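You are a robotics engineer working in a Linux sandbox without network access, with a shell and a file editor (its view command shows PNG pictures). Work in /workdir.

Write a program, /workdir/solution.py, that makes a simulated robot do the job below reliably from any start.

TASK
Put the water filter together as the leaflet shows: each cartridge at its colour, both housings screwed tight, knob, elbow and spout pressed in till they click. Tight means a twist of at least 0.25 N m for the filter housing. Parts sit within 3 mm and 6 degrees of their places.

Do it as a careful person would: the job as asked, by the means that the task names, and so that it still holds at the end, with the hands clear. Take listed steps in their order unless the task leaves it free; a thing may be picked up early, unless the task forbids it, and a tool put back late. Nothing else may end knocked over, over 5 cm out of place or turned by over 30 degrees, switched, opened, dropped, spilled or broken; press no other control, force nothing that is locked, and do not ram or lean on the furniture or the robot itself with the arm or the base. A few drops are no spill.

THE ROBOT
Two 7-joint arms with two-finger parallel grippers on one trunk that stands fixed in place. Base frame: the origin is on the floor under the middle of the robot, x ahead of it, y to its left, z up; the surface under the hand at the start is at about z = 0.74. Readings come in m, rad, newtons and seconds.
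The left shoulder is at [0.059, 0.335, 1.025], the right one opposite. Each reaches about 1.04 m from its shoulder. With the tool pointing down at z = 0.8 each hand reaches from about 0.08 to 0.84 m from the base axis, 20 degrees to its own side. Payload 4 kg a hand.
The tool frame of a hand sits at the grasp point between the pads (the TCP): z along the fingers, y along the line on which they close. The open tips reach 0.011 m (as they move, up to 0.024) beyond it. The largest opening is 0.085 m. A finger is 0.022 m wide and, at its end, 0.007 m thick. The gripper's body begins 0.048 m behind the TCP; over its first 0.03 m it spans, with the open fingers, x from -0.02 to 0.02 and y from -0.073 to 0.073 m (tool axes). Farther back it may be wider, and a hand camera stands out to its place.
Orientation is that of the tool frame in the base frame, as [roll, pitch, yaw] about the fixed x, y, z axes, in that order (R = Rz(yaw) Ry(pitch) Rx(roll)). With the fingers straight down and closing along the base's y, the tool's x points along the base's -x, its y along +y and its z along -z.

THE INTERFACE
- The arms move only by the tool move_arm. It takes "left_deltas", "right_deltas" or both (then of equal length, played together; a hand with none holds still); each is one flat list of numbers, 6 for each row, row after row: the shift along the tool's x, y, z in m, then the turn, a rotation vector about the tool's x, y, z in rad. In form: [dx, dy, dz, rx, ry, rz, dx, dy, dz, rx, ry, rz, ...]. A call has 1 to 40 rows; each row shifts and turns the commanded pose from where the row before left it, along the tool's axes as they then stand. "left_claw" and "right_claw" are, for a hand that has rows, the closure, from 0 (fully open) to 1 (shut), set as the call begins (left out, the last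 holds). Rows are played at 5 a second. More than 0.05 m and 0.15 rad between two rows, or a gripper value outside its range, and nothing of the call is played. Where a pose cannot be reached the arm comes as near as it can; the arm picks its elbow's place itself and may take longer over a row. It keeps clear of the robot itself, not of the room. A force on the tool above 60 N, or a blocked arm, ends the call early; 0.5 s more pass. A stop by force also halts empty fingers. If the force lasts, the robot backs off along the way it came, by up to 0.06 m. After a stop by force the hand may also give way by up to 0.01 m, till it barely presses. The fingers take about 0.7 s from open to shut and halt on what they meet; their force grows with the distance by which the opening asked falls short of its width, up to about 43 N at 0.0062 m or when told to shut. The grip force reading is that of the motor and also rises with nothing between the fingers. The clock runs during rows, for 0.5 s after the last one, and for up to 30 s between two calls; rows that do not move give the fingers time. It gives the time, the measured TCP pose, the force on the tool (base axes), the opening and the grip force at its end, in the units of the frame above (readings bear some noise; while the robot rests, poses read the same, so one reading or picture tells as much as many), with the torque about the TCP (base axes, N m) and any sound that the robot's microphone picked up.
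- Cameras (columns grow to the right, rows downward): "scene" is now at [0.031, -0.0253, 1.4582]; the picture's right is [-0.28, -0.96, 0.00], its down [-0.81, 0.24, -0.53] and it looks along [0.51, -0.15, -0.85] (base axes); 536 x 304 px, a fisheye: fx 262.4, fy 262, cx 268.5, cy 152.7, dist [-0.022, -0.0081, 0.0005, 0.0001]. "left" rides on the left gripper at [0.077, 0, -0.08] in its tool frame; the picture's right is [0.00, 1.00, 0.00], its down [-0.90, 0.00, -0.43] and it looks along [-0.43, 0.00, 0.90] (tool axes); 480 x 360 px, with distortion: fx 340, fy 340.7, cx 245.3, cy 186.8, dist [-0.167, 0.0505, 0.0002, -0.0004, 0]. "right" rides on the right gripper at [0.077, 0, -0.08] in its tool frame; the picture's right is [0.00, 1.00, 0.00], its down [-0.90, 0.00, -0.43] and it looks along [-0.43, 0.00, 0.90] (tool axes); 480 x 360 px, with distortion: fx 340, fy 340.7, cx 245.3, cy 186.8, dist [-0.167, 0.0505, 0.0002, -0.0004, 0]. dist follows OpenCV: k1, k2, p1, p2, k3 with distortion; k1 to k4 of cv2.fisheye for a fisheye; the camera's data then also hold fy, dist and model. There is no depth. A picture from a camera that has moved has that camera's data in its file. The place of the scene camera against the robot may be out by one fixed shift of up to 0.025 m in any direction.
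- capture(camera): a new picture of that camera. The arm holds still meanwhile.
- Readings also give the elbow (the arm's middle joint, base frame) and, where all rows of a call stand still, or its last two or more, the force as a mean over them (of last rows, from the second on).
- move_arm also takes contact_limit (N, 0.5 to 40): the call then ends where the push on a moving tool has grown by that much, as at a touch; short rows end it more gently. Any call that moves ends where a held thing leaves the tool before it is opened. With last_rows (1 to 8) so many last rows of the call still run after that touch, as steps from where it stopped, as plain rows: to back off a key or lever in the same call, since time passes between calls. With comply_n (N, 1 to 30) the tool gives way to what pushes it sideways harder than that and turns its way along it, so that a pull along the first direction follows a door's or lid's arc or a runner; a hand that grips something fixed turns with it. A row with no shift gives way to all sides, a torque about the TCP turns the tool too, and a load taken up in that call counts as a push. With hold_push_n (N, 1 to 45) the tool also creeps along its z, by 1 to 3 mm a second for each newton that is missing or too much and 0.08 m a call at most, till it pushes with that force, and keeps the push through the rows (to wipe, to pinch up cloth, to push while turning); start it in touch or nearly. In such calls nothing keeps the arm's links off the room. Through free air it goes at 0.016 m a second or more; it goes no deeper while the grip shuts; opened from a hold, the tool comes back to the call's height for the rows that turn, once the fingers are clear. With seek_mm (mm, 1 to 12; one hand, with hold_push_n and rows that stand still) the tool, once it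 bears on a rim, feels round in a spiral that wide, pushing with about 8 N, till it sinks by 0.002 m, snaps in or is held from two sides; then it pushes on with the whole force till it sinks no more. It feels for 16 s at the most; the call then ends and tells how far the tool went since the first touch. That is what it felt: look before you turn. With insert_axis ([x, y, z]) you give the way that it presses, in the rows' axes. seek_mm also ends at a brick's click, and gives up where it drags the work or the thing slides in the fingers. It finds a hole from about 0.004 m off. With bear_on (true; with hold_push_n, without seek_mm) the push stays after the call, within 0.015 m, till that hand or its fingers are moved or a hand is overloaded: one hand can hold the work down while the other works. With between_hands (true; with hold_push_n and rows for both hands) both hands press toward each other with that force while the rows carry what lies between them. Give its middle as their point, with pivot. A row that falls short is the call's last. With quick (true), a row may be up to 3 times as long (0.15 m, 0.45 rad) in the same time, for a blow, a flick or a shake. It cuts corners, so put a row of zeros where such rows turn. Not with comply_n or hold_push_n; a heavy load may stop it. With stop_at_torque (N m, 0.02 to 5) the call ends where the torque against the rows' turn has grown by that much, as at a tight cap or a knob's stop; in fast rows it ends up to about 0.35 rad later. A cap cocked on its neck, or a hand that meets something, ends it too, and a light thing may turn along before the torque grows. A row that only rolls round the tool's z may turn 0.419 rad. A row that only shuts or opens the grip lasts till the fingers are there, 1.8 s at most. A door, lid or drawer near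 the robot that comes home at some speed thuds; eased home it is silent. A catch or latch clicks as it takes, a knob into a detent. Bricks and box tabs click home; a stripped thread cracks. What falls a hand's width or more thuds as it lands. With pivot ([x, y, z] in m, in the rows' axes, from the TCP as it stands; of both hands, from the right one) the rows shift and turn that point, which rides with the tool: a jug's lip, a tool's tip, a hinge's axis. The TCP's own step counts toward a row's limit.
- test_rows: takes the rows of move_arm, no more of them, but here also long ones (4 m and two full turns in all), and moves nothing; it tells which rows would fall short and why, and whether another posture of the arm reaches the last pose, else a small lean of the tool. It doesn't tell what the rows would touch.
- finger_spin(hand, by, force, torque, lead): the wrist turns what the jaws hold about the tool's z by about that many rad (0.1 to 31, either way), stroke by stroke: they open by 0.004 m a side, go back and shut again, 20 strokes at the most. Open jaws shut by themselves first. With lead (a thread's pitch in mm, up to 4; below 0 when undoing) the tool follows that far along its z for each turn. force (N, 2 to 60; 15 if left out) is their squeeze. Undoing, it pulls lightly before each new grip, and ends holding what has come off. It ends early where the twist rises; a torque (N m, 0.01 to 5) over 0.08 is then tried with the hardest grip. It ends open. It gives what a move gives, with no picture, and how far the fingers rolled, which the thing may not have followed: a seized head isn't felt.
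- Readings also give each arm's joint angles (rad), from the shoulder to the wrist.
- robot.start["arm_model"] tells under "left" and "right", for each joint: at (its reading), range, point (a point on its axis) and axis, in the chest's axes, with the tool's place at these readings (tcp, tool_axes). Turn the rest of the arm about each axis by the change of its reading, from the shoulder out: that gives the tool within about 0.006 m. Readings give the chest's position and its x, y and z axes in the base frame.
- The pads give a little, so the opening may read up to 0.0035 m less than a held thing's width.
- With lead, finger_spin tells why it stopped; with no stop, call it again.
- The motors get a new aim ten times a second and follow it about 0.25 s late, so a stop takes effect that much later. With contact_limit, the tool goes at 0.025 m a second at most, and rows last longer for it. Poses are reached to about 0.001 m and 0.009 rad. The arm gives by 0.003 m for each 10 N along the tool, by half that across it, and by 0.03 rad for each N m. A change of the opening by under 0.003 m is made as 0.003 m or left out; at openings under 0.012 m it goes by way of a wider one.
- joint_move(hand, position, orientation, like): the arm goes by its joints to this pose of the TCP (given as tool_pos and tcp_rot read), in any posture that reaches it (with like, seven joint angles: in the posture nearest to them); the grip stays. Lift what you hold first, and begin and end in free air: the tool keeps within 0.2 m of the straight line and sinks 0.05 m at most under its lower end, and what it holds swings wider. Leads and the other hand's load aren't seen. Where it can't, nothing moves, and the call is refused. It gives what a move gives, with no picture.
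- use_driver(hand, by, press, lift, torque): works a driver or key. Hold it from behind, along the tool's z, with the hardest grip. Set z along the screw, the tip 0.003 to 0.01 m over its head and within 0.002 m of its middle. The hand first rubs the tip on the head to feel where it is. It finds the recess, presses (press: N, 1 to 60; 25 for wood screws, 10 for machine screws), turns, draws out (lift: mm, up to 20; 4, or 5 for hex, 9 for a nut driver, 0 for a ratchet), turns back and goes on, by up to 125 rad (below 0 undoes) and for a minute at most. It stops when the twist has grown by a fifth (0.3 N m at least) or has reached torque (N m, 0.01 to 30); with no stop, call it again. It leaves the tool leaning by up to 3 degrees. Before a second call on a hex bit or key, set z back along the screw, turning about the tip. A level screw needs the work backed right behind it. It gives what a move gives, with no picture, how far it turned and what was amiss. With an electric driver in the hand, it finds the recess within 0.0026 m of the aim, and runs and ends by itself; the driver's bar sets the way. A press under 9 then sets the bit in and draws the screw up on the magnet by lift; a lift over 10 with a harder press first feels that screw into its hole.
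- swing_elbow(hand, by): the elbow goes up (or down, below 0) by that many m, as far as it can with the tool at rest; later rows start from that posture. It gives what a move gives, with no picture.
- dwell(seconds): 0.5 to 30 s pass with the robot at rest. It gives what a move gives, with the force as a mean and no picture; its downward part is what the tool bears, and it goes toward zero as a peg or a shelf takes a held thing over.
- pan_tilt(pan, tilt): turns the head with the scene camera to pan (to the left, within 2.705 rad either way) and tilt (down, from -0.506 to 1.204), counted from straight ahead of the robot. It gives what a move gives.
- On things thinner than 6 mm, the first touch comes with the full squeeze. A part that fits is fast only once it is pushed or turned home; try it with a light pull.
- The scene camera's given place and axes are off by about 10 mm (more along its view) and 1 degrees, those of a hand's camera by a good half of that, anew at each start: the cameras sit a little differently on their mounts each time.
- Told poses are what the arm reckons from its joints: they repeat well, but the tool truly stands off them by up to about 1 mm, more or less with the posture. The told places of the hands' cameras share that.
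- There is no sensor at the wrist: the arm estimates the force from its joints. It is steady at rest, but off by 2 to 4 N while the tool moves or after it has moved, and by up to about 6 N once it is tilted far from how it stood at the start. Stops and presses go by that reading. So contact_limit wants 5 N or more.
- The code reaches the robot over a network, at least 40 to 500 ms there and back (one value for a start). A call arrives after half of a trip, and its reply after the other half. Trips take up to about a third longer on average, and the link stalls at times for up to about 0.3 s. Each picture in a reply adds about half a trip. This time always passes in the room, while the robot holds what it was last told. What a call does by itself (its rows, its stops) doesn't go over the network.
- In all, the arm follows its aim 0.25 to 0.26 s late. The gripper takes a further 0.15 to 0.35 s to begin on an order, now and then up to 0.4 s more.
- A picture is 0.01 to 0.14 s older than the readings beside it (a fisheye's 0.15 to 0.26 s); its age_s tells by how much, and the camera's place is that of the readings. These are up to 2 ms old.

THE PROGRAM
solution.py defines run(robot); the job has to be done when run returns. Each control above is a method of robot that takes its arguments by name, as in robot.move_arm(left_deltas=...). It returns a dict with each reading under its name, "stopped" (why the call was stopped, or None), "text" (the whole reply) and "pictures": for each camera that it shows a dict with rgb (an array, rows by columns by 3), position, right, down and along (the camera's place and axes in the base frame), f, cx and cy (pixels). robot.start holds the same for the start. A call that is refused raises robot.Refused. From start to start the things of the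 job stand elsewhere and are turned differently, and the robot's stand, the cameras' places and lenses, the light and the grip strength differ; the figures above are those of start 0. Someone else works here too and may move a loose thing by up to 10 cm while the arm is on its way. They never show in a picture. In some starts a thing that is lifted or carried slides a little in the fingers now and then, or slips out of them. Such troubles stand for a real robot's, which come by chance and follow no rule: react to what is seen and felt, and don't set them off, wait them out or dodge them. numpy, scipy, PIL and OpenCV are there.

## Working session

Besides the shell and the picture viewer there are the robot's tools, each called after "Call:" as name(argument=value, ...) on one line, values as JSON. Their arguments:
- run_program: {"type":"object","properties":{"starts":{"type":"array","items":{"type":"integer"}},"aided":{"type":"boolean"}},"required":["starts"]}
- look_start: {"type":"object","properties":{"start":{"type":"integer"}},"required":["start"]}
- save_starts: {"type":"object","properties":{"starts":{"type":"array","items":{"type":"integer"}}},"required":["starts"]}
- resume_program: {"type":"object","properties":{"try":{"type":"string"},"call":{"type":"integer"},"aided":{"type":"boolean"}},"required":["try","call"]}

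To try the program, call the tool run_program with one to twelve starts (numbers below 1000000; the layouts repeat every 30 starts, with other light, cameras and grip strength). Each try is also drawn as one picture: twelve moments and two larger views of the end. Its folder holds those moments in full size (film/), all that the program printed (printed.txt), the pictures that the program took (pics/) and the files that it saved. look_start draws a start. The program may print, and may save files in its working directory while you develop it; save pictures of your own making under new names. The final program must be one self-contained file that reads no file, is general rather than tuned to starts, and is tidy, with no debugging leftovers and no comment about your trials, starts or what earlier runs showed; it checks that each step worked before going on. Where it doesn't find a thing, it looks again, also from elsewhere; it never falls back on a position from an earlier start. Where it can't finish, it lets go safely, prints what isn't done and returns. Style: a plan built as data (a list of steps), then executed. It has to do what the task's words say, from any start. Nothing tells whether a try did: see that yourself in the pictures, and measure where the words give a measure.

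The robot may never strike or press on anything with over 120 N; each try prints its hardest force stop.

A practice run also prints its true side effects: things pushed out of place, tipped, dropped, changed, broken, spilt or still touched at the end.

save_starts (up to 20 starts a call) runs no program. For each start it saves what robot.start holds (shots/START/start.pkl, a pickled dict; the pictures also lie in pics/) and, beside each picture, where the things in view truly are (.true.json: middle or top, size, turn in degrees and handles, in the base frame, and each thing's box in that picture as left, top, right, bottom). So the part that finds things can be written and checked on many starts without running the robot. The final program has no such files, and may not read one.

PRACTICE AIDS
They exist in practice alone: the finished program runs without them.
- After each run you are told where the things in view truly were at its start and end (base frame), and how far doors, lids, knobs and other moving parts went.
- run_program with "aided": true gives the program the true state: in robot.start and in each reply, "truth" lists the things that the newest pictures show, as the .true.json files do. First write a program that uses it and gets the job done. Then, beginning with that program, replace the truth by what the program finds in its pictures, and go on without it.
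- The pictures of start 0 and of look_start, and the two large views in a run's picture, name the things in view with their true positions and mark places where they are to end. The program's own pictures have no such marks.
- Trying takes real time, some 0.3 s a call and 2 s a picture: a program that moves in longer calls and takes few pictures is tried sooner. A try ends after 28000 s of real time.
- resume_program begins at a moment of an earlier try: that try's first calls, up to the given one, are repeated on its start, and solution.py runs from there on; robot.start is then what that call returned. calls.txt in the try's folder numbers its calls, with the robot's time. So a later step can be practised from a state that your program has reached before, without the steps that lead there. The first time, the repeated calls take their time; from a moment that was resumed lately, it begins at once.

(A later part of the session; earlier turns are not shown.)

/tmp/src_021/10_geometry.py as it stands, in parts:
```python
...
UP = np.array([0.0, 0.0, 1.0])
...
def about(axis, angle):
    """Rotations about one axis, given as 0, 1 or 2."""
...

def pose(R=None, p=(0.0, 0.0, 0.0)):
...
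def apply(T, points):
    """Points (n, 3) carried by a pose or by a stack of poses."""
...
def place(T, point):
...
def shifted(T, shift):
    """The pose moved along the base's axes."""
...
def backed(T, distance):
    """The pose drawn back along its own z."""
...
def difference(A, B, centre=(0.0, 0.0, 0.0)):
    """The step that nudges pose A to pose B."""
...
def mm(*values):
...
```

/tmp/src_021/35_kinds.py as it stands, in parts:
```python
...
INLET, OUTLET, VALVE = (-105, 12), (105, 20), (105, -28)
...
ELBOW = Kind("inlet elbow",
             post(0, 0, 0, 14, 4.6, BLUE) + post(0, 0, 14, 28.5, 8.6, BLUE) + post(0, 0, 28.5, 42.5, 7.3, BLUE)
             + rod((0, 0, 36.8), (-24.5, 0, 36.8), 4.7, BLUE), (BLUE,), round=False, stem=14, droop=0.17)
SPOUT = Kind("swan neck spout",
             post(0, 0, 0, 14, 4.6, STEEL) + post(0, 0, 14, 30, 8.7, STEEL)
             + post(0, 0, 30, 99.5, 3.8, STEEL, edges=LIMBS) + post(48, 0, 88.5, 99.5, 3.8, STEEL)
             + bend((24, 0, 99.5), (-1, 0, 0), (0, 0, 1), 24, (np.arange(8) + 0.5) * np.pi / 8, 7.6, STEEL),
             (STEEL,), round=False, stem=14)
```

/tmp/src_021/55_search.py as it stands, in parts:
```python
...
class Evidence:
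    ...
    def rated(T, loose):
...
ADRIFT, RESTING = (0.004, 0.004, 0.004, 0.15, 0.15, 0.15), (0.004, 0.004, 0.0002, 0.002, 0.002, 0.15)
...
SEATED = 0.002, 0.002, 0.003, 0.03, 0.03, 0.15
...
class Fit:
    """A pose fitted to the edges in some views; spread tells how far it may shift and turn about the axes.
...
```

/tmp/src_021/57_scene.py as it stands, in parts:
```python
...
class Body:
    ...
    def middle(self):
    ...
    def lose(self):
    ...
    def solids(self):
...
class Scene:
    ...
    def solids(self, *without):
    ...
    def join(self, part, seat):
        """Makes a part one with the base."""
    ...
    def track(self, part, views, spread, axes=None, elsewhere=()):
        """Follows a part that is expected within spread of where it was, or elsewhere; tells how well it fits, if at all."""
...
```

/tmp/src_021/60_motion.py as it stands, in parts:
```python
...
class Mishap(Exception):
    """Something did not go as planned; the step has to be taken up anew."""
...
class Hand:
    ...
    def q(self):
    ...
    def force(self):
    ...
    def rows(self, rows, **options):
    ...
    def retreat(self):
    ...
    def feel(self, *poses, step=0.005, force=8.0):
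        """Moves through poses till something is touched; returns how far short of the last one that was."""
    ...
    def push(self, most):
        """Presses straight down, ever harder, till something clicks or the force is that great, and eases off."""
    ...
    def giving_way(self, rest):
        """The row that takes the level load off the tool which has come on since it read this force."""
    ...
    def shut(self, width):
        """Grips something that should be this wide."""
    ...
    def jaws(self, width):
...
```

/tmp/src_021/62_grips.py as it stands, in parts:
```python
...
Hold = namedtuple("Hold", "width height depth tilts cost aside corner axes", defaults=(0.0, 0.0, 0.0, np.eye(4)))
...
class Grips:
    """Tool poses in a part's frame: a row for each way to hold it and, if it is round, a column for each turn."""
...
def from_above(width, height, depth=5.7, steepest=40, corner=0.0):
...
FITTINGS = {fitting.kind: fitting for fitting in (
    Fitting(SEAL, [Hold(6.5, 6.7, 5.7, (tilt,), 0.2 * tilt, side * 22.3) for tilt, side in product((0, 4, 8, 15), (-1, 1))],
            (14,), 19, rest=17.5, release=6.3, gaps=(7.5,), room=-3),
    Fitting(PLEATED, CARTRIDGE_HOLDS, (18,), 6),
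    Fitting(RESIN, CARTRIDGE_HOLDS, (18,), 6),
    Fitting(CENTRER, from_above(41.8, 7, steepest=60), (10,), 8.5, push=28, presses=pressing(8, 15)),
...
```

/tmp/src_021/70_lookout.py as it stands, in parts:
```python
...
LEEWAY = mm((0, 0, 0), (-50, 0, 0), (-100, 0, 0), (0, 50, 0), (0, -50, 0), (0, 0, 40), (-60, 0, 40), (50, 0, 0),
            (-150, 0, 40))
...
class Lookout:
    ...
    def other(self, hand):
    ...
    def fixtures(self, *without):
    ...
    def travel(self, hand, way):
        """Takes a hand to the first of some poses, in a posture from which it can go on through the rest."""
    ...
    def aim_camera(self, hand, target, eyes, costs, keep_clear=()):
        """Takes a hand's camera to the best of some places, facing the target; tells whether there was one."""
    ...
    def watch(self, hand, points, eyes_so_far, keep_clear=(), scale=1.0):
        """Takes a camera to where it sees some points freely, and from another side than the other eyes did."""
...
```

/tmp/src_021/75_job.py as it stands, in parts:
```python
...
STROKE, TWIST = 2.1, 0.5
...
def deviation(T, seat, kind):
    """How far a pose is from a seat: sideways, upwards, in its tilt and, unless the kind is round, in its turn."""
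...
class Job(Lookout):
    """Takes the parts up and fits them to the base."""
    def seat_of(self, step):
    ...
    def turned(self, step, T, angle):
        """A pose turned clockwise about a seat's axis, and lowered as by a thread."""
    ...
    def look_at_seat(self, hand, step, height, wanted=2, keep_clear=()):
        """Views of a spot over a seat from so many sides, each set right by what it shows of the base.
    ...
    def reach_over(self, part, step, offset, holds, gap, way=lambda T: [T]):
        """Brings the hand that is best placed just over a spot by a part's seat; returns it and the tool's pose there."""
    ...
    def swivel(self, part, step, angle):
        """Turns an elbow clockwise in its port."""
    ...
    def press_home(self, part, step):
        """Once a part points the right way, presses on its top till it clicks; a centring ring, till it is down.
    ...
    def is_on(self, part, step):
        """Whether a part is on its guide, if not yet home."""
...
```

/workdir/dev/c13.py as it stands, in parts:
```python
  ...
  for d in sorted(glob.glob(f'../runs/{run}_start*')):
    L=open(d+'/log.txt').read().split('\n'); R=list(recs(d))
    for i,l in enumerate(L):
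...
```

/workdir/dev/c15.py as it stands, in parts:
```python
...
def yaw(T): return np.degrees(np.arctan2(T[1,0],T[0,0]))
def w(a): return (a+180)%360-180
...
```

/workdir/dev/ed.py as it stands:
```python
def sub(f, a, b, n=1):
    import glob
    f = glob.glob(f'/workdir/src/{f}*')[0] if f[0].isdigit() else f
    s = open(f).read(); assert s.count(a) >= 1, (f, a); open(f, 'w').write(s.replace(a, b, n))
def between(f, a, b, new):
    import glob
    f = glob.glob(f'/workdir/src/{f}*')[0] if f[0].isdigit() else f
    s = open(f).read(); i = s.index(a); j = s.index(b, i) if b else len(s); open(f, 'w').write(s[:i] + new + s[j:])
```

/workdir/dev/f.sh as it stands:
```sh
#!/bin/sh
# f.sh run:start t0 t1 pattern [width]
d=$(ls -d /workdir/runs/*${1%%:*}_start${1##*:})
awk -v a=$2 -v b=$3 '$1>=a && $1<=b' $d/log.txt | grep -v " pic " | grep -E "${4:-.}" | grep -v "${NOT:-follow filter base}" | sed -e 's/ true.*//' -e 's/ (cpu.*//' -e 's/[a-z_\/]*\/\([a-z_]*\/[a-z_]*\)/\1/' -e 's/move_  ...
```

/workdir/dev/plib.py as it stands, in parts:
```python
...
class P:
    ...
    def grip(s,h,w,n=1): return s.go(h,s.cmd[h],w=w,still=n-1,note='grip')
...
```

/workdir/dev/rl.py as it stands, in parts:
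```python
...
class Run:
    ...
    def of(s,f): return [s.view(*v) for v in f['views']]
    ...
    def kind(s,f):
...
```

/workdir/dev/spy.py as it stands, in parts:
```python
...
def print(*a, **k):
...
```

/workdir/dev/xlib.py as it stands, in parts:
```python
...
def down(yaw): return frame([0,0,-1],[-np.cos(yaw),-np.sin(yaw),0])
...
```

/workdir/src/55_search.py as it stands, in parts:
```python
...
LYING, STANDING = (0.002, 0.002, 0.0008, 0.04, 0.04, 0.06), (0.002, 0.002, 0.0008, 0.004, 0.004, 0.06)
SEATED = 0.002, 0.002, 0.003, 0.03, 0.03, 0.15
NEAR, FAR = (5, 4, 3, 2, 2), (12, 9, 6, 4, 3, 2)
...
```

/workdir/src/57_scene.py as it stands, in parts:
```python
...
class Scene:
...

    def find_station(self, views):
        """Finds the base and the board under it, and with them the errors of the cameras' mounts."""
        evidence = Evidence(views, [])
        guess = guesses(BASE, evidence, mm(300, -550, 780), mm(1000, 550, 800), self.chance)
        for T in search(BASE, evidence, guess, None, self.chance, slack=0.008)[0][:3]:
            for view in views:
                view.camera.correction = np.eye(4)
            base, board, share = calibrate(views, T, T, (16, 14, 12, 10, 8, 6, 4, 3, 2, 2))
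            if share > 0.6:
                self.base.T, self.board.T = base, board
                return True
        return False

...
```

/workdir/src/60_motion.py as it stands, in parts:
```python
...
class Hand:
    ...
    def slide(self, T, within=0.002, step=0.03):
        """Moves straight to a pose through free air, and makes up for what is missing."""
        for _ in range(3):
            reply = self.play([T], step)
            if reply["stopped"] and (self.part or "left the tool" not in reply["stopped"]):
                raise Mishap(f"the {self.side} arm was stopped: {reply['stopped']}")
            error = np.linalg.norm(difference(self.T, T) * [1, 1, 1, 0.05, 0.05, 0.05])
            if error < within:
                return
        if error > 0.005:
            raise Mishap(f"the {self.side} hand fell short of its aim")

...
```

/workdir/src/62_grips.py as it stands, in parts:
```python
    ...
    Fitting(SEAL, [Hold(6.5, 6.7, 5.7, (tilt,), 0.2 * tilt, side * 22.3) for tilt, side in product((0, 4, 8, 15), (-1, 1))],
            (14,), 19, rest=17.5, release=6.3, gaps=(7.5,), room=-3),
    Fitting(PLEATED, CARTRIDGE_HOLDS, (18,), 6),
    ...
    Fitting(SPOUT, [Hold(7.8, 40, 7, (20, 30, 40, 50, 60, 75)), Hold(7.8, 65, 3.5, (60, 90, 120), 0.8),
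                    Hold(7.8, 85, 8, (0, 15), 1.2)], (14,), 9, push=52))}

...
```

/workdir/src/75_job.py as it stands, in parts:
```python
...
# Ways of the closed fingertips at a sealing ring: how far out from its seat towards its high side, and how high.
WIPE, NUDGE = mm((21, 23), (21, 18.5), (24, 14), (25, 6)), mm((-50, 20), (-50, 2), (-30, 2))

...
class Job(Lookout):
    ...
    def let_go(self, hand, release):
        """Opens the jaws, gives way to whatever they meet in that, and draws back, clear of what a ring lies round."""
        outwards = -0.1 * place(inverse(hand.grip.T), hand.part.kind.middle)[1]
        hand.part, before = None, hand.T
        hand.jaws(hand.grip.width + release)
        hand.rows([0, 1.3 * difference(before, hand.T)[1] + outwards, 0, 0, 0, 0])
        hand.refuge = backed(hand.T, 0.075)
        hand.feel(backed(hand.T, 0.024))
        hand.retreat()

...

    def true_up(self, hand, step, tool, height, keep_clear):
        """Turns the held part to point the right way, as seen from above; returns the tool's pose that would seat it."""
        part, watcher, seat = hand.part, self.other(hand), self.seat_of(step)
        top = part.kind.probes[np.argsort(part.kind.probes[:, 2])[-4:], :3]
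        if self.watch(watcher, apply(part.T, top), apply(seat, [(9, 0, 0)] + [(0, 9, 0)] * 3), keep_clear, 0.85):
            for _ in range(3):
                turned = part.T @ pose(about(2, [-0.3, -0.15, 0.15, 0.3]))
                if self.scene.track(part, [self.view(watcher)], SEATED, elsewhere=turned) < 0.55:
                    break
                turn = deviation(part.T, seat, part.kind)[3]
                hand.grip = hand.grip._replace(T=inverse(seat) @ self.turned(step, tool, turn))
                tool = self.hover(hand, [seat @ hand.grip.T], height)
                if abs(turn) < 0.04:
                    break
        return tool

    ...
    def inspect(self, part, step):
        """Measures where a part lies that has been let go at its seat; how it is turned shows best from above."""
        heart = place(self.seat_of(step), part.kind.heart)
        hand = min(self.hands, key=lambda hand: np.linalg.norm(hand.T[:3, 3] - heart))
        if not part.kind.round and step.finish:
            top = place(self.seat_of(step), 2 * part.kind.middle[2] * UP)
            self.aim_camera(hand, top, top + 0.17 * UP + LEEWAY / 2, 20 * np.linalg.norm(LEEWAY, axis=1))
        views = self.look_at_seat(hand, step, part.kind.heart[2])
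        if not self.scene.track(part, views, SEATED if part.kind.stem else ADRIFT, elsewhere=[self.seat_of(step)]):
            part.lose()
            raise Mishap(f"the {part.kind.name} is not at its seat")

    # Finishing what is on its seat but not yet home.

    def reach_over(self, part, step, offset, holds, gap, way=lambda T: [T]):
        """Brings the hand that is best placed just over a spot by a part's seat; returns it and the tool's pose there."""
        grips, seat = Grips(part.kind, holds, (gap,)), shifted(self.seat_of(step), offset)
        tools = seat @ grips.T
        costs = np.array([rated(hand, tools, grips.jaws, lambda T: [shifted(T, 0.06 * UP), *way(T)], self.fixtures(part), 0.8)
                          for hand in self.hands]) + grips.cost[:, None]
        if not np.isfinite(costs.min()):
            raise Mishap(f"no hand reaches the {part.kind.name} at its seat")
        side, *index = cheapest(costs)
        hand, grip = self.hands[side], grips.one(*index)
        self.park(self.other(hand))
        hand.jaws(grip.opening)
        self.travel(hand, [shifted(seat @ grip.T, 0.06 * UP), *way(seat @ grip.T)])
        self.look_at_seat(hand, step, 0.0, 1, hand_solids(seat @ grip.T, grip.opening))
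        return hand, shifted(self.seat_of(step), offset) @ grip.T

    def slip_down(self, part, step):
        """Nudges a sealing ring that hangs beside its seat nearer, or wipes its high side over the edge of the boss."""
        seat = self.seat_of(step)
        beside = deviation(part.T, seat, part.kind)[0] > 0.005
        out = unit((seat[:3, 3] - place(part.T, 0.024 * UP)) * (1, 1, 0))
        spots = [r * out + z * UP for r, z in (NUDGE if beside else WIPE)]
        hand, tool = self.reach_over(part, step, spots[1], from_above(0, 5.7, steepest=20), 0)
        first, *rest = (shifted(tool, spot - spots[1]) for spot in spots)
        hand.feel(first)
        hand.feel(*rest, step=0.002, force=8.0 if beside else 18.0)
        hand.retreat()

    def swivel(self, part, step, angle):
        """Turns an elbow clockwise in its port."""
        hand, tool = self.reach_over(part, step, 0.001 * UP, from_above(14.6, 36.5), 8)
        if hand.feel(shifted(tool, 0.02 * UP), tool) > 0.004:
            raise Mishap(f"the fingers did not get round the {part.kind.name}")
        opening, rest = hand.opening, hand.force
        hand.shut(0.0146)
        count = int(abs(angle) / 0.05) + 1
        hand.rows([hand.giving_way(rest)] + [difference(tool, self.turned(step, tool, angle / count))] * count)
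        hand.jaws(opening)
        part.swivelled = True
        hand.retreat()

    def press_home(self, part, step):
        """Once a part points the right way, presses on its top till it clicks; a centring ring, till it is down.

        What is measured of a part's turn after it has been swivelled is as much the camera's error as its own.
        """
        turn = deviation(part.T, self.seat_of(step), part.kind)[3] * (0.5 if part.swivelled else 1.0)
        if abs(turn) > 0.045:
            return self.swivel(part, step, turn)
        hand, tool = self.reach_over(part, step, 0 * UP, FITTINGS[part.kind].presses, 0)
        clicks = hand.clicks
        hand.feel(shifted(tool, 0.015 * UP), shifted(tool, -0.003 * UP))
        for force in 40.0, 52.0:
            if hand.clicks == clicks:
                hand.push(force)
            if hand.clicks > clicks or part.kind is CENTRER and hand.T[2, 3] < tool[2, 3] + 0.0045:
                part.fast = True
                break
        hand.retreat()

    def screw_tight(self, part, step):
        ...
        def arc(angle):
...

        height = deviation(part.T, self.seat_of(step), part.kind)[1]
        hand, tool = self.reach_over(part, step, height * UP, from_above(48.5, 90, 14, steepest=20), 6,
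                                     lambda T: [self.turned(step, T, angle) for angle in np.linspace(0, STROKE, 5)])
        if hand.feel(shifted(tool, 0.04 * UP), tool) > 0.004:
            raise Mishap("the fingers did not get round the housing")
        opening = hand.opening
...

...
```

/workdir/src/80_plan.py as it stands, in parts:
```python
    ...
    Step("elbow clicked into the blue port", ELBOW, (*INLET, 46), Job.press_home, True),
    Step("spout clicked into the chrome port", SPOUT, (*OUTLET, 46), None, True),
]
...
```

```bash
cd /workdir/dev; export OMP_NUM_THREADS=1 OPENBLAS_NUM_THREADS=1; cat > c21.py <<'E'
"""yaw in the inspection with the in-port fit"""
from c15 import *
name={'inlet':'inlet elbow','swan':'swan neck spout'}[sys.argv[1]]; K=ELBOW if sys.argv[1]=='inlet' else SPOUT
E=[]; Q=[]
for run in sys.argv[2:]:
  for d in sorted(glob.glob(f'../runs/{run}_start*')):
    R=Run(run+':'+d.split('start')[-1]); last=None; cases_=[]
    for f in R.follows:
        if name in f['kind'] and 'inspect' in f['where']:
            k=tuple(v[0] for v in f['views'])
            if k==last: cases_.append((prev,f))
            last=k if k!=last else None; prev=f
    for f0,f in cases_:
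        V=R.of(f); tr={t['name']:t for v in V for t in v.truth or []}; seat=f['T']
        if name not in tr or 'filter base' not in tr: continue
        truth=tr[name]['yaw']+w(yaw(seat)-tr['filter base']['yaw']); b=max((f0,f),key=lambda x:x['share'])
        r=[w(yaw(b['out'])-truth)]; q=[]
        for s in ((.001,.001,.002,.015,.015,.15),(.0005,.0005,.002,.008,.008,.15),(.0003,.0003,.002,.005,.005,.15)):
            fit=max((Fit(K,seat@pose(about(2,a),mm(0,0,1)),V,f['others'],s) for a in np.linspace(-.3,.3,7)),key=lambda x:x.share)
            r.append(w(yaw(fit.T)-truth)); q.append(fit.share/b['share'])
        if max(map(abs,r))>3 or min(q)<.85: print(d[-3:],tr[name]['tilt'],' '.join(f'{a:+5.1f}' for a in r),np.round(q,2),round(b['share'],2),flush=True)
        E.append(r); Q.append(q)
print(name,len(E),'rms',np.sqrt(np.mean(np.square(E),0)).round(1),'mean',np.mean(E,0).round(1),'max',np.abs(E).max(0).round(1),'q',np.mean(Q,0).round(2),np.min(Q,0).round(2))
E
(python3 c21.py inlet 020 021 > /tmp/a.txt 2>&1 &  python3 c21.py swan 020 021 > /tmp/b.txt 2>&1; wait); cat /tmp/a.txt /tmp/b.txt
```

```text
212 0  +3.6  +2.5  +2.1  -0.2 [1.02 1.01 0.98] 0.88
212 0  +5.1  +4.4  +1.1  +0.1 [0.99 1.01 1.01] 0.91
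222 0  -3.5  -2.1  -3.7  -1.3 [0.97 0.99 0.99] 0.95
228 0  +2.7  +3.3  +2.2  +1.0 [0.98 1.   0.98] 0.91
231 0  -1.7  -3.0  -2.8  -1.3 [1.01 1.01 0.96] 0.91
233 0  -3.2  -2.9  -2.8  -2.3 [1.   0.98 1.  ] 0.93
239 0  +3.6  +3.5  +2.6  +2.4 [1. 1. 1.] 0.97
240 0  -1.0  -0.9  -4.5  -1.4 [1.   0.99 0.99] 0.9
243 0  +3.7  +2.9  +2.6  +0.3 [1.   0.98 0.97] 0.88
250 0  +3.5  +3.4  +3.4  +1.4 [0.98 1.   1.  ] 0.96
257 0  +2.3  +2.4  +3.0  +2.5 [1.   1.   1.01] 0.87
inlet elbow 52 rms [2.  1.9 1.8 1.3] mean [0.6 0.4 0.1 0. ] max [5.1 4.4 4.5 2.6] q [1.   1.   0.99] [0.92 0.9  0.87]
211 0  +1.4  -0.3  +2.3  +2.3 [0.82 0.85 0.85] 0.8
211 0  +1.1  +0.1  +2.6  +0.6 [0.81 0.78 0.81] 0.8
211 0  +1.4  +0.1  +1.1  +0.7 [0.8  0.87 0.81] 0.79
212 0  +1.3  +1.1  +0.8  +0.8 [0.9  0.76 0.73] 0.82
212 0  +1.9  +1.3  +1.8  +0.8 [0.82 0.67 0.72] 0.82
228 0  +0.9  +0.9  +0.9  +0.9 [0.85 0.84 0.88] 0.74
231 0  +0.5 +13.3  +1.7  +1.6 [0.84 0.82 0.87] 0.79
231 0  -0.1  -6.3  +2.1  +1.8 [0.83 0.83 0.8 ] 0.82
238 0  +1.8  +2.2  +1.8  +1.6 [0.93 0.78 0.83] 0.81
239 0  +1.0  +0.5  +0.5  +0.5 [0.84 0.77 0.78] 0.76
249 0  -1.7  -1.8  +6.2  -0.2 [1.   0.93 1.03] 0.78
257 0  +0.5  -3.2  +0.4  +0.5 [1.06 1.02 0.99] 0.71
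swan neck spout 34 rms [1.2 2.9 1.9 1.2] mean [0.5 0.6 1.1 0.7] max [ 2.8 13.3  6.2  2.5] q [0.93 0.91 0.92] [0.8  0.67 0.72]
```

```bash
cd /workdir/dev; python3 - <<'E'
from ed import *
sub('75', "mm((21, 23), (21, 18.5), (24, 14), (25, 6))", "mm((21, 23), (21, 18.5), (25, 13), (29, 1))")
sub('75', "force=8.0 if beside else 18.0", "force=8.0 if beside else 22.0")
between('75', '        """Opens the jaws, gives way to whatever', "        hand.refuge = backed(hand.T, 0.075)", '''        """Opens the jaws, gives way to whatever they meet in that, and draws back."""
        hand.part, before = None, hand.T
        hand.jaws(hand.grip.width + release)
        hand.rows([0, 1.3 * difference(before, hand.T)[1], 0, 0, 0, 0])
''')
sub('62', "(14,), 19, rest=17.5, release=6.3", "(17,), 25, rest=23.5, release=6.3")
sub('62', "Hold(7.8, 85, 8, (0, 15), 1.2)], (14,), 9, push=52))}", "Hold(7.8, 85, 8, (0, 15), 1.2)], (14,), 9, rest=6))}")
between('75', "    def true_up(", "            for _ in range(3):\n                turned", '''    def watch_arch(self, watcher, part, step, keep_clear=()):
        """Takes a camera to where it looks down along the plane of a spout's arch; tells whether it got there."""
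        top = part.kind.probes[np.argsort(part.kind.probes[:, 2])[-4:], :3]
        sides = apply(self.seat_of(step), [(9, 0, 0)] + [(0, 9, 0)] * 3)
        return self.watch(watcher, apply(part.T, top), sides, keep_clear, 0.85)

    def true_up(self, hand, step, tool, height, keep_clear):
        """Turns the held part to point the right way, as seen from above; returns the tool's pose that would seat it."""
        part, watcher, seat = hand.part, self.other(hand), self.seat_of(step)
        if self.watch_arch(watcher, part, step, keep_clear):
''')
between('75', "        if not part.kind.round and step.finish:", "    # Finishing what is on", '''        if part.kind is ELBOW:
            top = place(self.seat_of(step), 2 * part.kind.middle[2] * UP)
            self.aim_camera(hand, top, top + 0.17 * UP + LEEWAY / 2, 20 * np.linalg.norm(LEEWAY, axis=1))
        if part.kind is SPOUT:
            self.watch_arch(self.other(hand), part, step)
        views = self.look_at_seat(hand, step, part.kind.heart[2])
        share = self.scene.track(part, views, SEATED if part.kind.stem else ADRIFT, elsewhere=[self.seat_of(step)])
        if not share:
            part.lose()
            raise Mishap(f"the {part.kind.name} is not at its seat")
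        if part.kind is ELBOW and self.is_on(part, step):
            self.scene.fit_in_port(part, self.seat_of(step), views, 0.85 * share)

''')
between('75', "    def reach_over(", "        if not np.isfinite(costs.min()):", '''    def reach_over(self, part, step, offset, holds, gap, way=lambda T: [shifted(T, 0.06 * UP), T]):
        """Brings the best placed hand to the start of a way to a spot by a seat; returns it and the tool's pose there."""
        grips, seat = Grips(part.kind, holds, (gap,)), shifted(self.seat_of(step), offset)
        costs = np.array([rated(hand, seat @ grips.T, grips.jaws, way, self.fixtures(part), 1.65)
                          for hand in self.hands]) + grips.cost[:, None]
''')
sub('75', "self.travel(hand, [shifted(seat @ grip.T, 0.06 * UP), *way(seat @ grip.T)])", "self.travel(hand, way(seat @ grip.T))")
between('75', "    def swivel(", "    def press_home(", '''    def swivel(self, part, step, holds, angle, push=0.0):
        """Turns a part clockwise in its port, and then pushes it down with up to this force."""
        hand, tool = self.reach_over(part, step, 0.001 * UP, holds, 8, lambda T: [backed(T, 0.06), T])
        if hand.feel(backed(tool, 0.02), tool) > 0.004:
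            raise Mishap(f"the fingers did not get round the {part.kind.name}")
        opening, rest, clicks = hand.opening, hand.force, hand.clicks
        hand.shut(holds[0].width / 1000)
        count = int(abs(angle) / 0.05) + 1
        hand.rows([hand.giving_way(rest)] + [difference(tool, self.turned(step, tool, angle / count))] * count)
        if push:
            hand.push(push)
        part.swivelled, part.fast = True, part.fast or hand.clicks > clicks
        hand.jaws(opening)
        hand.retreat()

    def turn_needed(self, part, step):
        """How far to swivel a part; what is measured after a first swivel is as much the camera's error as its own."""
        return deviation(part.T, self.seat_of(step), part.kind)[3] * (0.0 if part.fast else 0.5 if part.swivelled else 1.0)

    def push_home(self, part, step):
        """Turns a spout to point the right way and, unless that was far, pushes it down till it clicks."""
        turn = self.turn_needed(part, step)
        self.swivel(part, step, FITTINGS[SPOUT].holds[:1], turn, 52.0 * (abs(turn) < 0.1))

''')
between('75', '        """Once a part points the right way, presses', "        hand, tool = self.reach_over(part, step, 0 * UP", '''        """Once a part points the right way, presses on its top till it clicks; a centring ring, till it is down."""
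        turn = self.turn_needed(part, step)
        if abs(turn) > 0.035:
            return self.swivel(part, step, from_above(14.6, 36.5), turn)
''')
between('75', "        height = deviation(part.T, self.seat_of(step), part.kind)[1]", "        if hand.feel(shifted(tool, 0.04 * UP), tool)", '''        def way(T):
            return [shifted(T, 0.06 * UP)] + [self.turned(step, T, angle) for angle in np.linspace(0, STROKE, 5)]

        height = deviation(part.T, self.seat_of(step), part.kind)[1]
        hand, tool = self.reach_over(part, step, height * UP, from_above(48.5, 90, 14, steepest=20), 6, way)
''')
sub('80', "(*OUTLET, 46), None, True)", "(*OUTLET, 46), Job.push_home, True)")
sub('55', "SEATED = 0.002, 0.002, 0.003, 0.03, 0.03, 0.15", "SEATED, IN_PORT = (0.002, 0.002, 0.003, 0.03, 0.03, 0.15), (0.0003, 0.0003, 0.002, 0.005, 0.005, 0.15)")
sub('57', "    def find_station(", '''    def fit_in_port(self, part, seat, views, least):
        """Fits a part's turn more closely, taking its stem to stand in the port at this seat, if that fits so well."""
        fit = max((Fit(part.kind, seat @ pose(about(2, turn), 0.001 * UP), views, self.solids(part, self.tray), IN_PORT)
                   for turn in np.linspace(-0.3, 0.3, 7)), key=lambda fit: fit.share)
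        if fit.share > least:
            part.T = fit.T

    def find_station(''')
E
grep -c "lower/push" ../runs/02[01]_start*/log.txt | tr '\n' ' ' | sed 's/..\/runs\///g; s/\/log.txt//g'; echo; grep -n "did not go in" ../runs/02[01]_start*/log.txt | cut -c1-170
```

```text
020_start211:0 020_start212:17 020_start217:0 020_start222:0 020_start228:0 020_start230:0 020_start231:0 020_start233:0 020_start238:0 020_start239:0 021_start240:0 021_start243:0 021_start249:0 021_start250:0 021_start251:0 021_start256:0 021_start257:0 021_start262:0 021_start264:0 021_start266:0 
../runs/020_start231/log.txt:599: 908.1 ==== housing screwed over the resin cartridge: the filter housing did not go in (cpu 191)
../runs/021_start240/log.txt:695:1095.0 ==== housing screwed over the resin cartridge: the filter housing did not go in (cpu 203)
../runs/021_start257/log.txt:554: 879.0 ==== housing screwed over the resin cartridge: the filter housing did not go in (cpu 194)
../runs/021_start257/log.txt:587: 938.1 ==== housing screwed over the resin cartridge: the filter housing did not go in (cpu 208)
../runs/021_start264/log.txt:834:1307.0 ==== elbow clicked into the blue port: the inlet elbow did not go in (cpu 295)
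../runs/021_start266/log.txt:632:1021.1 ==== housing screwed over the resin cartridge: the filter housing did not go in (cpu 190)
```

```bash
cd /workdir/dev; ./f.sh 021:257 835 945 "." 190 | grep -v "swing\|joint_" | head -60; cat c4.py
```

```text
 843.0 filter housing mg [89, 90] share 0.66 n 209 moved 0.5 -0.5 0.5 0.8deg ERR 0.7 0.3 0.4 tilt 1.0/1
 849.5 # 397 feel L 8 c8 | p 50.6 13.7 202.5 | F 0.6 -1.6 4.2 | w 48.6 g50 
 849.5 filter housing mg [91, 92] share 0.73 n 402 moved -0.8 1.6 -0.9 1.3deg ERR -0.2 1.3 -0.1 tilt 1.2/0
 854.1 # 400 feel L 1 c8 | p 48.2 13.4 204.0 | F 0.2 -1.6 4.2 | w 48.6 g50 
 854.1 filter housing mg [93, 94] share 0.73 n 399 moved 0.0 0.2 0.2 0.1deg ERR -0.2 1.8 0.1 tilt 0.4/1
 859.0 # 403 feel L 1 c8 | p 48.4 12.4 204.1 | F 0.0 -1.2 4.2 | w 48.6 g50 
 860.5 # 404 feel L 19 c8 | p 48.6 12.3 198.5 | F 0.3 -0.9 5.0 | w 48.6 g50 STOP 4
 877.8 # 405 lower/seek L 6 hold_push_n=9 seek_mm=3.50 | p 48.5 11.4 198.5 | F -0.5 -1.3 11.2 | w 48.6 g50 
 879.0 # 406 feel L 18 c8 | p 49.6 11.1 198.5 | F -0.2 -1.0 4.7 | w 48.6 g50 STOP 3
 879.0 ==== housing screwed over the resin cartridge: the filter housing did not go in
 881.3 # 407 recover L 8 | p 53.1 12.5 240.4 | F 0.8 -2.4 3.6 | w 48.6 g50 
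 903.5 filter housing mg [96, 97] share 0.74 n 286 moved -0.3 -2.5 1.1 1.4deg ERR -0.8 -0.6 0.8 tilt 1.5/1
 909.3 # 417 feel L 8 c8 | p 50.6 12.4 202.3 | F 1.4 -2.4 4.4 | w 48.6 g50 
 909.3 filter housing mg [98, 99] share 0.72 n 298 moved 0.6 0.5 -1.6 1.1deg ERR 0.1 -0.4 -1.2 tilt 1.0/1
 913.8 # 420 feel L 1 c8 | p 50.5 13.1 204.0 | F 0.7 -2.0 3.3 | w 48.6 g51 
 913.8 filter housing mg [100, 101] share 0.75 n 423 moved -0.4 1.5 0.5 3.3deg ERR -0.6 1.9 -0.6 tilt 1.9/1
 918.1 # 423 feel L 1 c8 | p 48.9 12.3 204.0 | F 0.7 -1.9 3.0 | w 48.6 g51 
 919.6 # 424 feel L 19 c8 | p 48.5 12.1 198.7 | F 0.2 -1.2 4.6 | w 48.6 g51 STOP 4
 936.8 # 425 lower/seek L 6 hold_push_n=9 seek_mm=3.50 | p 42.0 7.5 198.5 | F 0.9 1.4 11.3 | w 48.6 g50 
 938.1 # 426 feel L 18 c8 | p 40.8 8.5 198.7 | F 0.0 -0.8 4.2 | w 48.6 g50 STOP 3
 938.1 ==== housing screwed over the resin cartridge: the filter housing did not go in
 940.2 # 427 recover L 7 | p 47.4 14.0 239.8 | F -0.5 -2.3 3.1 | w 48.6 g50 
from r1 import *
import os
k,name=sys.argv[1],sys.argv[2]; t0,t1=(float(sys.argv[3]),float(sys.argv[4])) if len(sys.argv)>3 else (0,1e9)
R=recs(glob.glob(f"../runs/*{k.split(':')[0]}_start{k.split(':')[1]}")[0]); out=[]
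for r in R:
    if r['what']=='view' and t0<=r['t']<=t1:
        s=[(np.round(np.array(t['centre'])*1000,1).tolist(),t['tilt']) for t in r['truth'] or [] if name in t['name'] and t['centre'][2]>float(os.environ.get('Z',0))]
        if s!=out and s: print(f"{r['t']:.0f}",r['number'],s); out=s
```

```bash
cd /workdir/dev; export OMP_NUM_THREADS=1 OPENBLAS_NUM_THREADS=1; for x in "021:257 858 880" "021:257 917 939" "020:231 885 909" "021:240 1070 1096" "021:266 998 1022"; do set -- $x; echo "-- $x"; M='s/xx//' ./f.sh $1 $2 $3 "#" 130; Z=0.86 python3 c4.py $1 "g" $(($2-6)) $(($3+30)) | cut -c1-260; done; grep -c "lower/seek" ../runs/02[01]_start*/log.txt | tr '\n' ' ' | sed 's/..\/runs\///g; s/\/log.txt//g'; sed -n 74,84p ../src/35_kinds.py
```

```text
-- 021:257 858 880
 859.0 # 403 feel L 1 c8 | p 48.4 12.4 204.1 | F 0.0 -1.2 4.2 | M 0.64 -0.30 0.16 | w 48.6 g50 
 860.5 # 404 feel L 19 c8 | p 48.6 12.3 198.5 | F 0.3 -0.9 5.0 | M 0.74 -0.30 0.37 | w 48.6 g50 STOP 4
 877.8 # 405 lower/seek L 6 hold_push_n=9 seek_mm=3.50 | p 48.5 11.4 198.5 | F -0.5 -1.3 11.2 | M 0.60 -0.08 0.10 | w 48.6 g50 
 879.0 # 406 feel L 18 c8 | p 49.6 11.1 198.5 | F -0.2 -1.0 4.7 | M 0.71 -0.29 0.25 | w 48.6 g50 STOP 3
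854 93 [([628.0, -54.0, 884.0], 0), ([628.0, 35.0, 884.0], 0), ([628.0, 31.0, 949.0], 1)]
892 95 [([628.0, -54.0, 884.0], 0), ([628.0, 35.0, 884.0], 0), ([629.0, 31.0, 985.0], 1)]
909 98 [([628.0, -54.0, 884.0], 0), ([628.0, 35.0, 884.0], 0), ([629.0, 35.0, 949.0], 1)]
-- 021:257 917 939
 918.1 # 423 feel L 1 c8 | p 48.9 12.3 204.0 | F 0.7 -1.9 3.0 | M 0.50 -0.22 0.22 | w 48.6 g51 
 919.6 # 424 feel L 19 c8 | p 48.5 12.1 198.7 | F 0.2 -1.2 4.6 | M 0.53 -0.18 0.14 | w 48.6 g51 STOP 4
 936.8 # 425 lower/seek L 6 hold_push_n=9 seek_mm=3.50 | p 42.0 7.5 198.5 | F 0.9 1.4 11.3 | M 0.70 -0.49 0.18 | w 48.6 g50 
 938.1 # 426 feel L 18 c8 | p 40.8 8.5 198.7 | F 0.0 -0.8 4.2 | M 0.64 -0.28 0.17 | w 48.6 g50 STOP 3
914 100 [([628.0, -54.0, 884.0], 0), ([628.0, 35.0, 884.0], 0), ([629.0, 33.0, 950.0], 1)]
968 102 [([628.0, -54.0, 884.0], 0), ([628.0, 35.0, 884.0], 0)]
-- 020:231 885 909
 889.2 # 433 feel L 1 c8 | p 53.6 14.4 108.6 | F -0.2 -1.5 -4.7 | M 0.00 -0.01 0.24 | w 48.5 g54 
 898.2 # 436 feel L 1 c8 | p 53.4 14.6 108.8 | F -0.2 -1.6 -4.7 | M 0.01 -0.02 0.24 | w 48.5 g54 
 899.7 # 437 feel L 3 c8 | p 51.7 15.0 103.6 | F -0.9 -0.6 -2.7 | M 0.26 -0.03 -0.10 | w 48.5 g52 STOP 3
 906.7 # 438 lower/seek L 6 hold_push_n=9 seek_mm=3.50 | p 51.7 14.9 103.5 | F -0.5 -2.0 -3.1 | M 0.30 0.06 0.10 | w 48.5 g52 STOP
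 908.1 # 439 feel L 2 c8 | p 51.7 14.9 103.5 | F -0.9 -1.8 -2.5 | M 0.29 -0.02 0.13 | w 48.5 g52 STOP 2
880 101 [([628.0, -53.0, 884.0], 0), ([630.0, 37.0, 884.0], 1)]
889 103 [([628.0, -53.0, 884.0], 0), ([630.0, 38.0, 884.0], 2)]
925 105 [([624.0, -30.0, 884.0], 0), ([625.0, 58.0, 885.0], 3), ([630.0, 38.0, 983.0], 4)]
931 107 [([624.0, -30.0, 884.0], 0), ([625.0, 58.0, 885.0], 3), ([627.0, 60.0, 949.0], 2)]
-- 021:240 1070 1096
1070.7 # 502 feel R 1 c8 | p 54.3 11.4 203.3 | F 2.2 0.0 0.7 | M 0.04 0.02 0.09 | w 47.7 g48 
1074.9 # 505 feel R 1 c8 | p 53.7 10.0 202.7 | F 2.2 -0.1 0.4 | M 0.15 0.02 0.18 | w 47.7 g48 
1076.4 # 506 feel R 19 c8 | p 53.5 10.4 198.5 | F 0.8 0.7 1.9 | M 0.24 0.02 0.00 | w 47.7 g48 STOP 4
1093.8 # 507 lower/seek R 6 hold_push_n=9 seek_mm=3.50 | p 55.3 9.8 198.2 | F 3.0 -0.1 7.3 | M 0.37 0.14 0.15 | w 47.7 g48 
1095.0 # 508 feel R 18 c8 | p 54.9 9.2 198.5 | F 2.3 0.0 2.0 | M 0.22 0.06 0.15 | w 47.7 g48 STOP 3
1066 118 [([658.0, 71.0, 884.0], 0), ([662.0, -19.0, 884.0], 0), ([661.0, -19.0, 949.0], 0)]
1066 119 [([658.0, 71.0, 884.0], 0), ([662.0, -19.0, 884.0], 0), ([661.0, -19.0, 950.0], 0)]
1071 120 [([658.0, 71.0, 884.0], 0), ([662.0, -19.0, 884.0], 0), ([661.0, -20.0, 949.0], 2)]
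1111 122 [([658.0, 71.0, 884.0], 0), ([662.0, -19.0, 884.0], 0), ([658.0, -20.0, 983.0], 2)]
1116 124 [([658.0, 71.0, 884.0], 0), ([662.0, -19.0, 884.0], 0), ([662.0, -18.0, 949.0], 1)]
1126 126 [([658.0, 71.0, 884.0], 0), ([662.0, -19.0, 884.0], 0)]
-- 021:266 998 1022
1001.0 # 454 feel L 1 c8 | p 51.3 12.3 223.0 | F -0.4 0.8 -3.4 | M -0.46 -0.36 -0.09 | w 47.6 g48 
1002.4 # 455 feel L 19 c8 | p 51.3 12.4 218.2 | F -1.5 -0.7 -0.6 | M -0.14 -0.37 0.12 | w 47.6 g48 STOP 4
1019.8 # 456 lower/seek L 6 hold_push_n=9 seek_mm=3.50 | p 51.2 11.5 218.1 | F -2.1 -1.4 5.9 | M -0.22 -0.07 0.01 | w 47.6 g48 
1021.1 # 457 feel L 18 c8 | p 50.9 10.8 218.1 | F -1.8 1.6 -1.7 | M -0.35 -0.45 -0.02 | w 47.6 g48 STOP 3
993 107 [([616.0, -66.0, 884.0], 0), ([604.0, 24.0, 884.0], 0), ([604.0, 24.0, 949.0], 1)]
997 109 [([616.0, -66.0, 884.0], 0), ([604.0, 24.0, 884.0], 0), ([605.0, 21.0, 949.0], 1)]
997 110 [([616.0, -66.0, 884.0], 0), ([604.0, 24.0, 884.0], 0), ([605.0, 22.0, 949.0], 1)]
1039 111 [([616.0, -66.0, 884.0], 0), ([604.0, 24.0, 884.0], 0), ([605.0, 22.0, 985.0], 1)]
1044 113 [([616.0, -66.0, 884.0], 0), ([604.0, 24.0, 884.0], 0), ([604.0, 22.0, 950.0], 1)]
1048 115 [([616.0, -66.0, 884.0], 0), ([604.0, 24.0, 884.0], 0), ([604.0, 24.0, 950.0], 2)]
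020_start211:0 020_start212:1 020_start217:2 020_start222:1 020_start228:0 020_start230:1 020_start231:1 020_start233:1 020_start238:0 020_start239:1 021_start240:2 021_start243:2 021_start249:0 021_start250:1 021_start251:1 021_start256:0 021_start257:3 021_start262:1 021_start264:2 021_start266:1 SEAL = Kind("sealing ring", post(0, 0, 0, 4, 25.75, RED, bore=21.6), (RED,))
PLEATED = Kind("pleated cartridge",
               post(0, 0, 5, 77, 16.7, PLEATS, edges=LIMBS) + post(0, 0, 0, 5, 17, GREY) + post(0, 0, 77, 82, 17, GREY)
               + post(0, 0, 82, 92, 4.7, GREY),
               marks=post(0, 0, 5, 70, 12, PLEATS) + post(0, 0, 76, 84, 14, WHITE) + post(0, 0, 84, 92, 4, WHITE))
RESIN = Kind("resin cartridge", post(0, 0, 0, 82, 16.7, ORANGE) + post(0, 0, 82, 92, 4.6, ORANGE), (ORANGE,))
CENTRER = Kind("centring ring", post(0, 0, 0, 8, 20.9, DARK, bore=5), (DARK,))
HOUSING = Kind("filter housing",
               post(0, 0, 0, 23.5, 26.3, BLUE, bore=22) + post(0, 0, 23.5, 111, 24.4, GLASS), (BLUE,))
KNOB = Kind("valve knob", post(0, 0, 0, 18, 12.4, BLUE), (BLUE,))
ELBOW = Kind("inlet elbow",
```

```bash
cd /workdir/dev; for d in ../runs/01[89]_start* ../runs/02[01]_start*; do awk -v d=${d##*/} '/====/{step=$0} /lower\/feel/{if(seek){print d, substr(step,index(step,"====")+5,34), "| t",st, "z0",z0,"zs",zs,"zf",$(NF>0?zi():0); seek=0} ; for(i=1;i<=NF;i++) if($i=="p"){z0=$(i+3)}; t0=$1} /lower\/seek/{seek=1; st=int($1-t0); for(i=1;i<=NF;i++) if($i=="p"){zs=$(i+3)}} function zi(){for(i=1;i<=NF;i++) if($i=="p") return i+3}' $d/log.txt; done | sed 's/_start/:/' | sort -k2 | cut -c1-110
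```

```text
018:125 centring ring on the pleated cartr | t 11 z0 181.7 zs 162.6 zf 162.5
019:180 centring ring on the pleated cartr | t 17 z0 169.0 zs 168.6 zf 168.8
019:180 centring ring on the pleated cartr | t 17 z0 169.6 zs 169.1 zf 169.3
019:180 centring ring on the pleated cartr | t 17 z0 169.8 zs 169.4 zf 169.4
021:240 centring ring on the pleated cartr | t 17 z0 170.2 zs 167.4 zf 166.4
019:180 centring ring on the pleated cartr | t 17 z0 170.2 zs 169.7 zf 169.7
019:180 centring ring on the pleated cartr | t 17 z0 176.1 zs 166.7 zf 166.9
019:180 centring ring on the pleated cartr | t 17 z0 186.4 zs 182.9 zf 182.8
019:199 centring ring on the pleated cartr | t 17 z0 186.9 zs 182.8 zf 182.6
019:194 centring ring on the resin cartrid | t 13 z0 185.3 zs 165.1 zf 165.1
019:183 centring ring on the resin cartrid | t 17 z0 185.5 zs 182.6 zf 182.7
018:126 centring ring on the resin cartrid | t 4 z0 178.3 zs 160.5 zf 160.6
018:128 centring ring on the resin cartrid | t 4 z0 178.5 zs 160.7 zf 160.7
018:133 centring ring on the resin cartrid | t 4 z0 178.7 zs 160.9 zf 160.9
018:134 done: centring ring on the pleated | t 17 z0 166.2 zs 160.5 zf 159.5
018:128 done: centring ring on the pleated | t 17 z0 169.8 zs 167.4 zf 167.2
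018:126 done: centring ring on the pleated | t 17 z0 171.0 zs 167.4 zf 166.2
019:207 done: centring ring on the pleated | t 17 z0 171.0 zs 167.8 zf 165.5
019:199 done: centring ring on the pleated | t 17 z0 171.4 zs 167.5 zf 165.1
020:212 done: centring ring on the pleated | t 17 z0 174.3 zs 174.1 zf 172.8
020:222 done: elbow clicked into the blue  | t 18 z0 113.7 zs 103.7 zf 102.2
020:217 done: elbow clicked into the blue  | t 7 z0 116.5 zs 103.0 zf 102.6
020:233 done: housing screwed over the ple | t 10 z0 109.7 zs 104.6 zf 104.6
021:251 done: housing screwed over the ple | t 11 z0 107.7 zs 103.7 zf 103.7
021:250 done: housing screwed over the ple | t 12 z0 107.9 zs 103.3 zf 103.3
021:243 done: housing screwed over the ple | t 12 z0 198.5 zs 118.6 zf 112.1
020:239 done: housing screwed over the ple | t 17 z0 101.0 zs 100.3 zf 99.9
020:230 done: housing screwed over the ple | t 17 z0 104.0 zs 102.9 zf 102.9
021:243 done: housing screwed over the ple | t 17 z0 106.4 zs 104.4 zf 104.4
018:125 done: housing screwed over the ple | t 17 z0 197.0 zs 196.8 zf 196.5
021:240 done: housing screwed over the ple | t 17 z0 198.5 zs 198.2 zf 198.5
021:257 done: housing screwed over the ple | t 17 z0 198.5 zs 198.5 zf 198.5
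021:266 done: housing screwed over the ple | t 17 z0 218.2 zs 218.1 zf 218.1
021:262 done: housing screwed over the ple | t 5 z0 106.7 zs 103.8 zf 103.8
020:231 done: housing screwed over the ple | t 7 z0 103.6 zs 103.5 zf 103.5
018:126 done: housing screwed over the ple | t 9 z0 184.4 zs 105.0 zf 105.1
020:217 done: housing screwed over the res | t 2 z0 90.3 zs 81.3 zf 81.3
021:264 done: knob clicked onto the valve  | t 17 z0 117.0 zs 115.7 zf 115.8
019:184 done: resin cartridge on the orang | t 17 z0 168.5 zs 165.3 zf 163.2
018:126 done: resin cartridge on the orang | t 17 z0 170.2 zs 167.2 zf 165.1
018:125 done: resin cartridge on the orang | t 17 z0 170.9 zs 167.9 zf 167.8
018:134 done: resin cartridge on the orang | t 17 z0 171.0 zs 167.0 zf 165.1
019:194 done: resin cartridge on the orang | t 17 z0 171.2 zs 166.9 zf 164.5
018:128 done: resin cartridge on the orang | t 17 z0 171.6 zs 168.0 zf 166.8
019:207 done: resin cartridge on the orang | t 17 z0 172.0 zs 167.6 zf 166.6
019:188 done: resin cartridge on the orang | t 17 z0 172.1 zs 167.8 zf 166.6
018:129 elbow clicked into the blue port:  | t 14 z0 116.5 zs 103.4 zf 103.6
019:207 elbow clicked into the blue port:  | t 3 z0 114.3 zs 103.5 zf 103.4
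018:128 elbow clicked into the blue port:  | t 4 z0 115.4 zs 104.0 zf 103.9
018:128 elbow clicked into the blue port:  | t 6 z0 113.5 zs 109.5 zf 115.4
021:257 housing screwed over the resin car | t 17 z0 106.5 zs 104.5 zf 104.5
021:257 housing screwed over the resin car | t 17 z0 198.7 zs 198.5 zf 198.7
021:264 spout clicked into the chrome port | t 2 z0 115.1 zs 105.0 zf 104.8
018:125 spout clicked into the chrome port | t 4 z0 115.6 zs 105.0 zf 104.9
```

```bash
cd /workdir/dev; for k in 020:233 021:251 021:250 021:243 020:239 020:230 021:262; do d=../runs/${k%%:*}_start${k##*:}; t=$(awk '/done: housing screwed over the ple/{f=1} f&&/lower\/seek/{t=$1} /done: housing screwed over the res/{print int(t); exit}' $d/log.txt); echo "-- $k"; M='s/xx//' ./f.sh $k $((t-24)) $((t+3)) "#|mg|measure" 150 | tail -5 | sed 's/hold_push_n=9 seek_mm=3.50//; s/filter housing//; s/| w.*g[0-9]*//'; done
```

```text
-- 020:233
1022.7 # 492 feel R 1 c8 | p 45.9 6.8 112.1 | F -0.6 -0.3 1.0 | M 0.24 0.36 0.13  
1024.2 # 493 feel R 3 c8 | p 46.2 7.1 109.7 | F -0.5 0.5 1.6 | M 0.15 0.28 0.09  STOP 3
1034.6 # 494 lower/seek R 6  | p 45.7 3.8 104.6 | F 0.5 -1.0 0.5 | M 0.20 0.15 0.13  STOP 6
1035.3 # 495 feel R 1 c8 | p 45.7 3.8 104.6 | F -1.2 -0.4 5.7 | M 0.14 0.43 -0.01  
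1036.9 # 496 let_go/jaws R 1 right_claw=0.31 | p 45.7 3.7 104.5 | F 0.2 0.5 1.4 | M 0.15 0.31 -0.02  
-- 021:251
 965.0 # 442 feel L 1 c8 | p 49.8 13.8 111.0 | F 1.6 -0.3 -0.8 | M -0.31 0.22 -0.34  
 966.5 # 443 feel L 3 c8 | p 49.8 13.8 107.7 | F 0.6 -0.8 0.4 | M -0.22 0.31 0.02  STOP 3
 977.6 # 444 lower/seek L 6  | p 53.7 14.3 103.7 | F 2.5 -1.3 0.9 | M -0.17 0.33 -0.26  STOP 6
 978.5 # 445 feel L 1 c8 | p 53.6 14.3 103.7 | F 1.1 0.1 5.6 | M -0.30 0.50 -0.23  
 980.0 # 446 let_go/jaws L 1 left_claw=0.31 | p 53.8 14.4 103.6 | F 2.6 -0.3 0.8 | M -0.14 0.37 -0.33  
-- 021:250
 861.1  mg [105, 106] share 0.66 n 223 moved 0.2 -0.1 -0.6 0.3deg ERR -0.1 1.3 -0.1 tilt 0.2/2
 871.4 # 425 feel L 1 c8 | p 50.6 14.9 111.1 | F -1.2 -0.3 -2.7 | M -0.48 -0.44 0.29  
 872.8 # 426 feel L 3 c8 | p 50.1 14.8 107.9 | F -1.0 -1.3 1.6 | M 0.16 -0.11 0.13  STOP 3
 884.9 # 427 lower/seek L 6  | p 53.8 16.2 103.3 | F -0.8 -2.1 1.7 | M 0.17 -0.28 0.26  STOP 6
 885.7 # 428 feel L 1 c8 | p 53.7 16.3 103.3 | F -2.4 -0.8 5.8 | M 0.14 -0.37 0.37  
-- 021:243
 901.4 # 428 feel L 1 c8 | p 49.5 13.0 112.0 | F -1.3 1.6 1.0 | M 0.27 0.06 0.05  
 902.9 # 429 feel L 3 c8 | p 50.5 13.3 106.4 | F -2.3 0.7 0.0 | M 0.32 -0.02 0.19  STOP 3
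 920.2 # 430 lower/seek L 6  | p 51.4 12.8 104.4 | F 1.4 2.9 7.0 | M 0.03 -0.02 -0.09  
 921.0 # 431 feel L 1 c8 | p 51.4 12.9 104.4 | F 0.9 2.5 11.4 | M 0.17 0.20 0.05  
 922.7 # 432 let_go/jaws L 1 left_claw=0.31 | p 51.4 12.9 104.4 | F -1.0 2.2 1.0 | M 0.16 0.16 0.06  
-- 020:239
 984.4 # 432 feel L 1 c8 | p 49.6 15.3 106.0 | F -1.1 -0.9 -2.5 | M -0.22 0.07 0.40  
 986.2 # 433 feel L 3 c8 | p 49.2 13.8 101.0 | F 0.7 -1.4 -0.4 | M -0.06 0.16 0.21  STOP 3
1003.6 # 434 lower/seek L 6  | p 53.1 15.6 100.3 | F 0.6 -4.3 5.8 | M -0.37 0.00 0.29  
1005.4 # 435 feel L 2 c8 | p 53.1 16.5 99.9 | F -0.2 -0.7 0.1 | M -0.15 0.07 0.26  STOP 2
-- 020:230
 780.0  mg [97, 98] share 0.79 n 332 moved -0.6 0.9 0.3 0.1deg ERR -0.5 1.6 0.8 tilt 0.1/1
 785.3 # 405 feel L 1 c8 | p 47.4 13.1 109.2 | F -1.0 -1.6 -3.7 | M 0.05 0.13 0.20  
 786.6 # 406 feel L 3 c8 | p 48.1 11.9 104.0 | F -1.4 -3.3 -0.9 | M 0.31 0.12 0.32  STOP 3
 803.8 # 407 lower/seek L 6  | p 49.9 12.9 102.9 | F -9.9 7.3 8.5 | M 0.19 0.24 0.04  
 804.6 # 408 feel L 1 c8 | p 49.9 12.9 102.9 | F -11.5 7.0 12.8 | M 0.19 0.05 0.13  
-- 021:262
 904.3  mg [105, 106] share 0.74 n 309 moved -0.3 0.1 -0.2 0.0deg ERR -1.0 2.5 0.8 tilt 0.3/1
 909.3 # 431 feel L 1 c8 | p 49.5 13.5 110.1 | F -1.5 -2.1 -1.4 | M 0.11 -0.33 0.32  
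 910.5 # 432 feel L 3 c8 | p 49.1 13.4 106.7 | F -1.9 -1.7 -1.0 | M 0.16 -0.38 0.38  STOP 3
 915.7 # 433 lower/seek L 6  | p 51.1 13.6 103.8 | F -1.5 -2.3 -0.7 | M 0.25 -0.31 0.39  STOP 6
 916.5 # 434 feel L 1 c8 | p 51.1 13.6 103.8 | F -3.1 -1.3 5.1 | M 0.25 -0.18 0.43  
```

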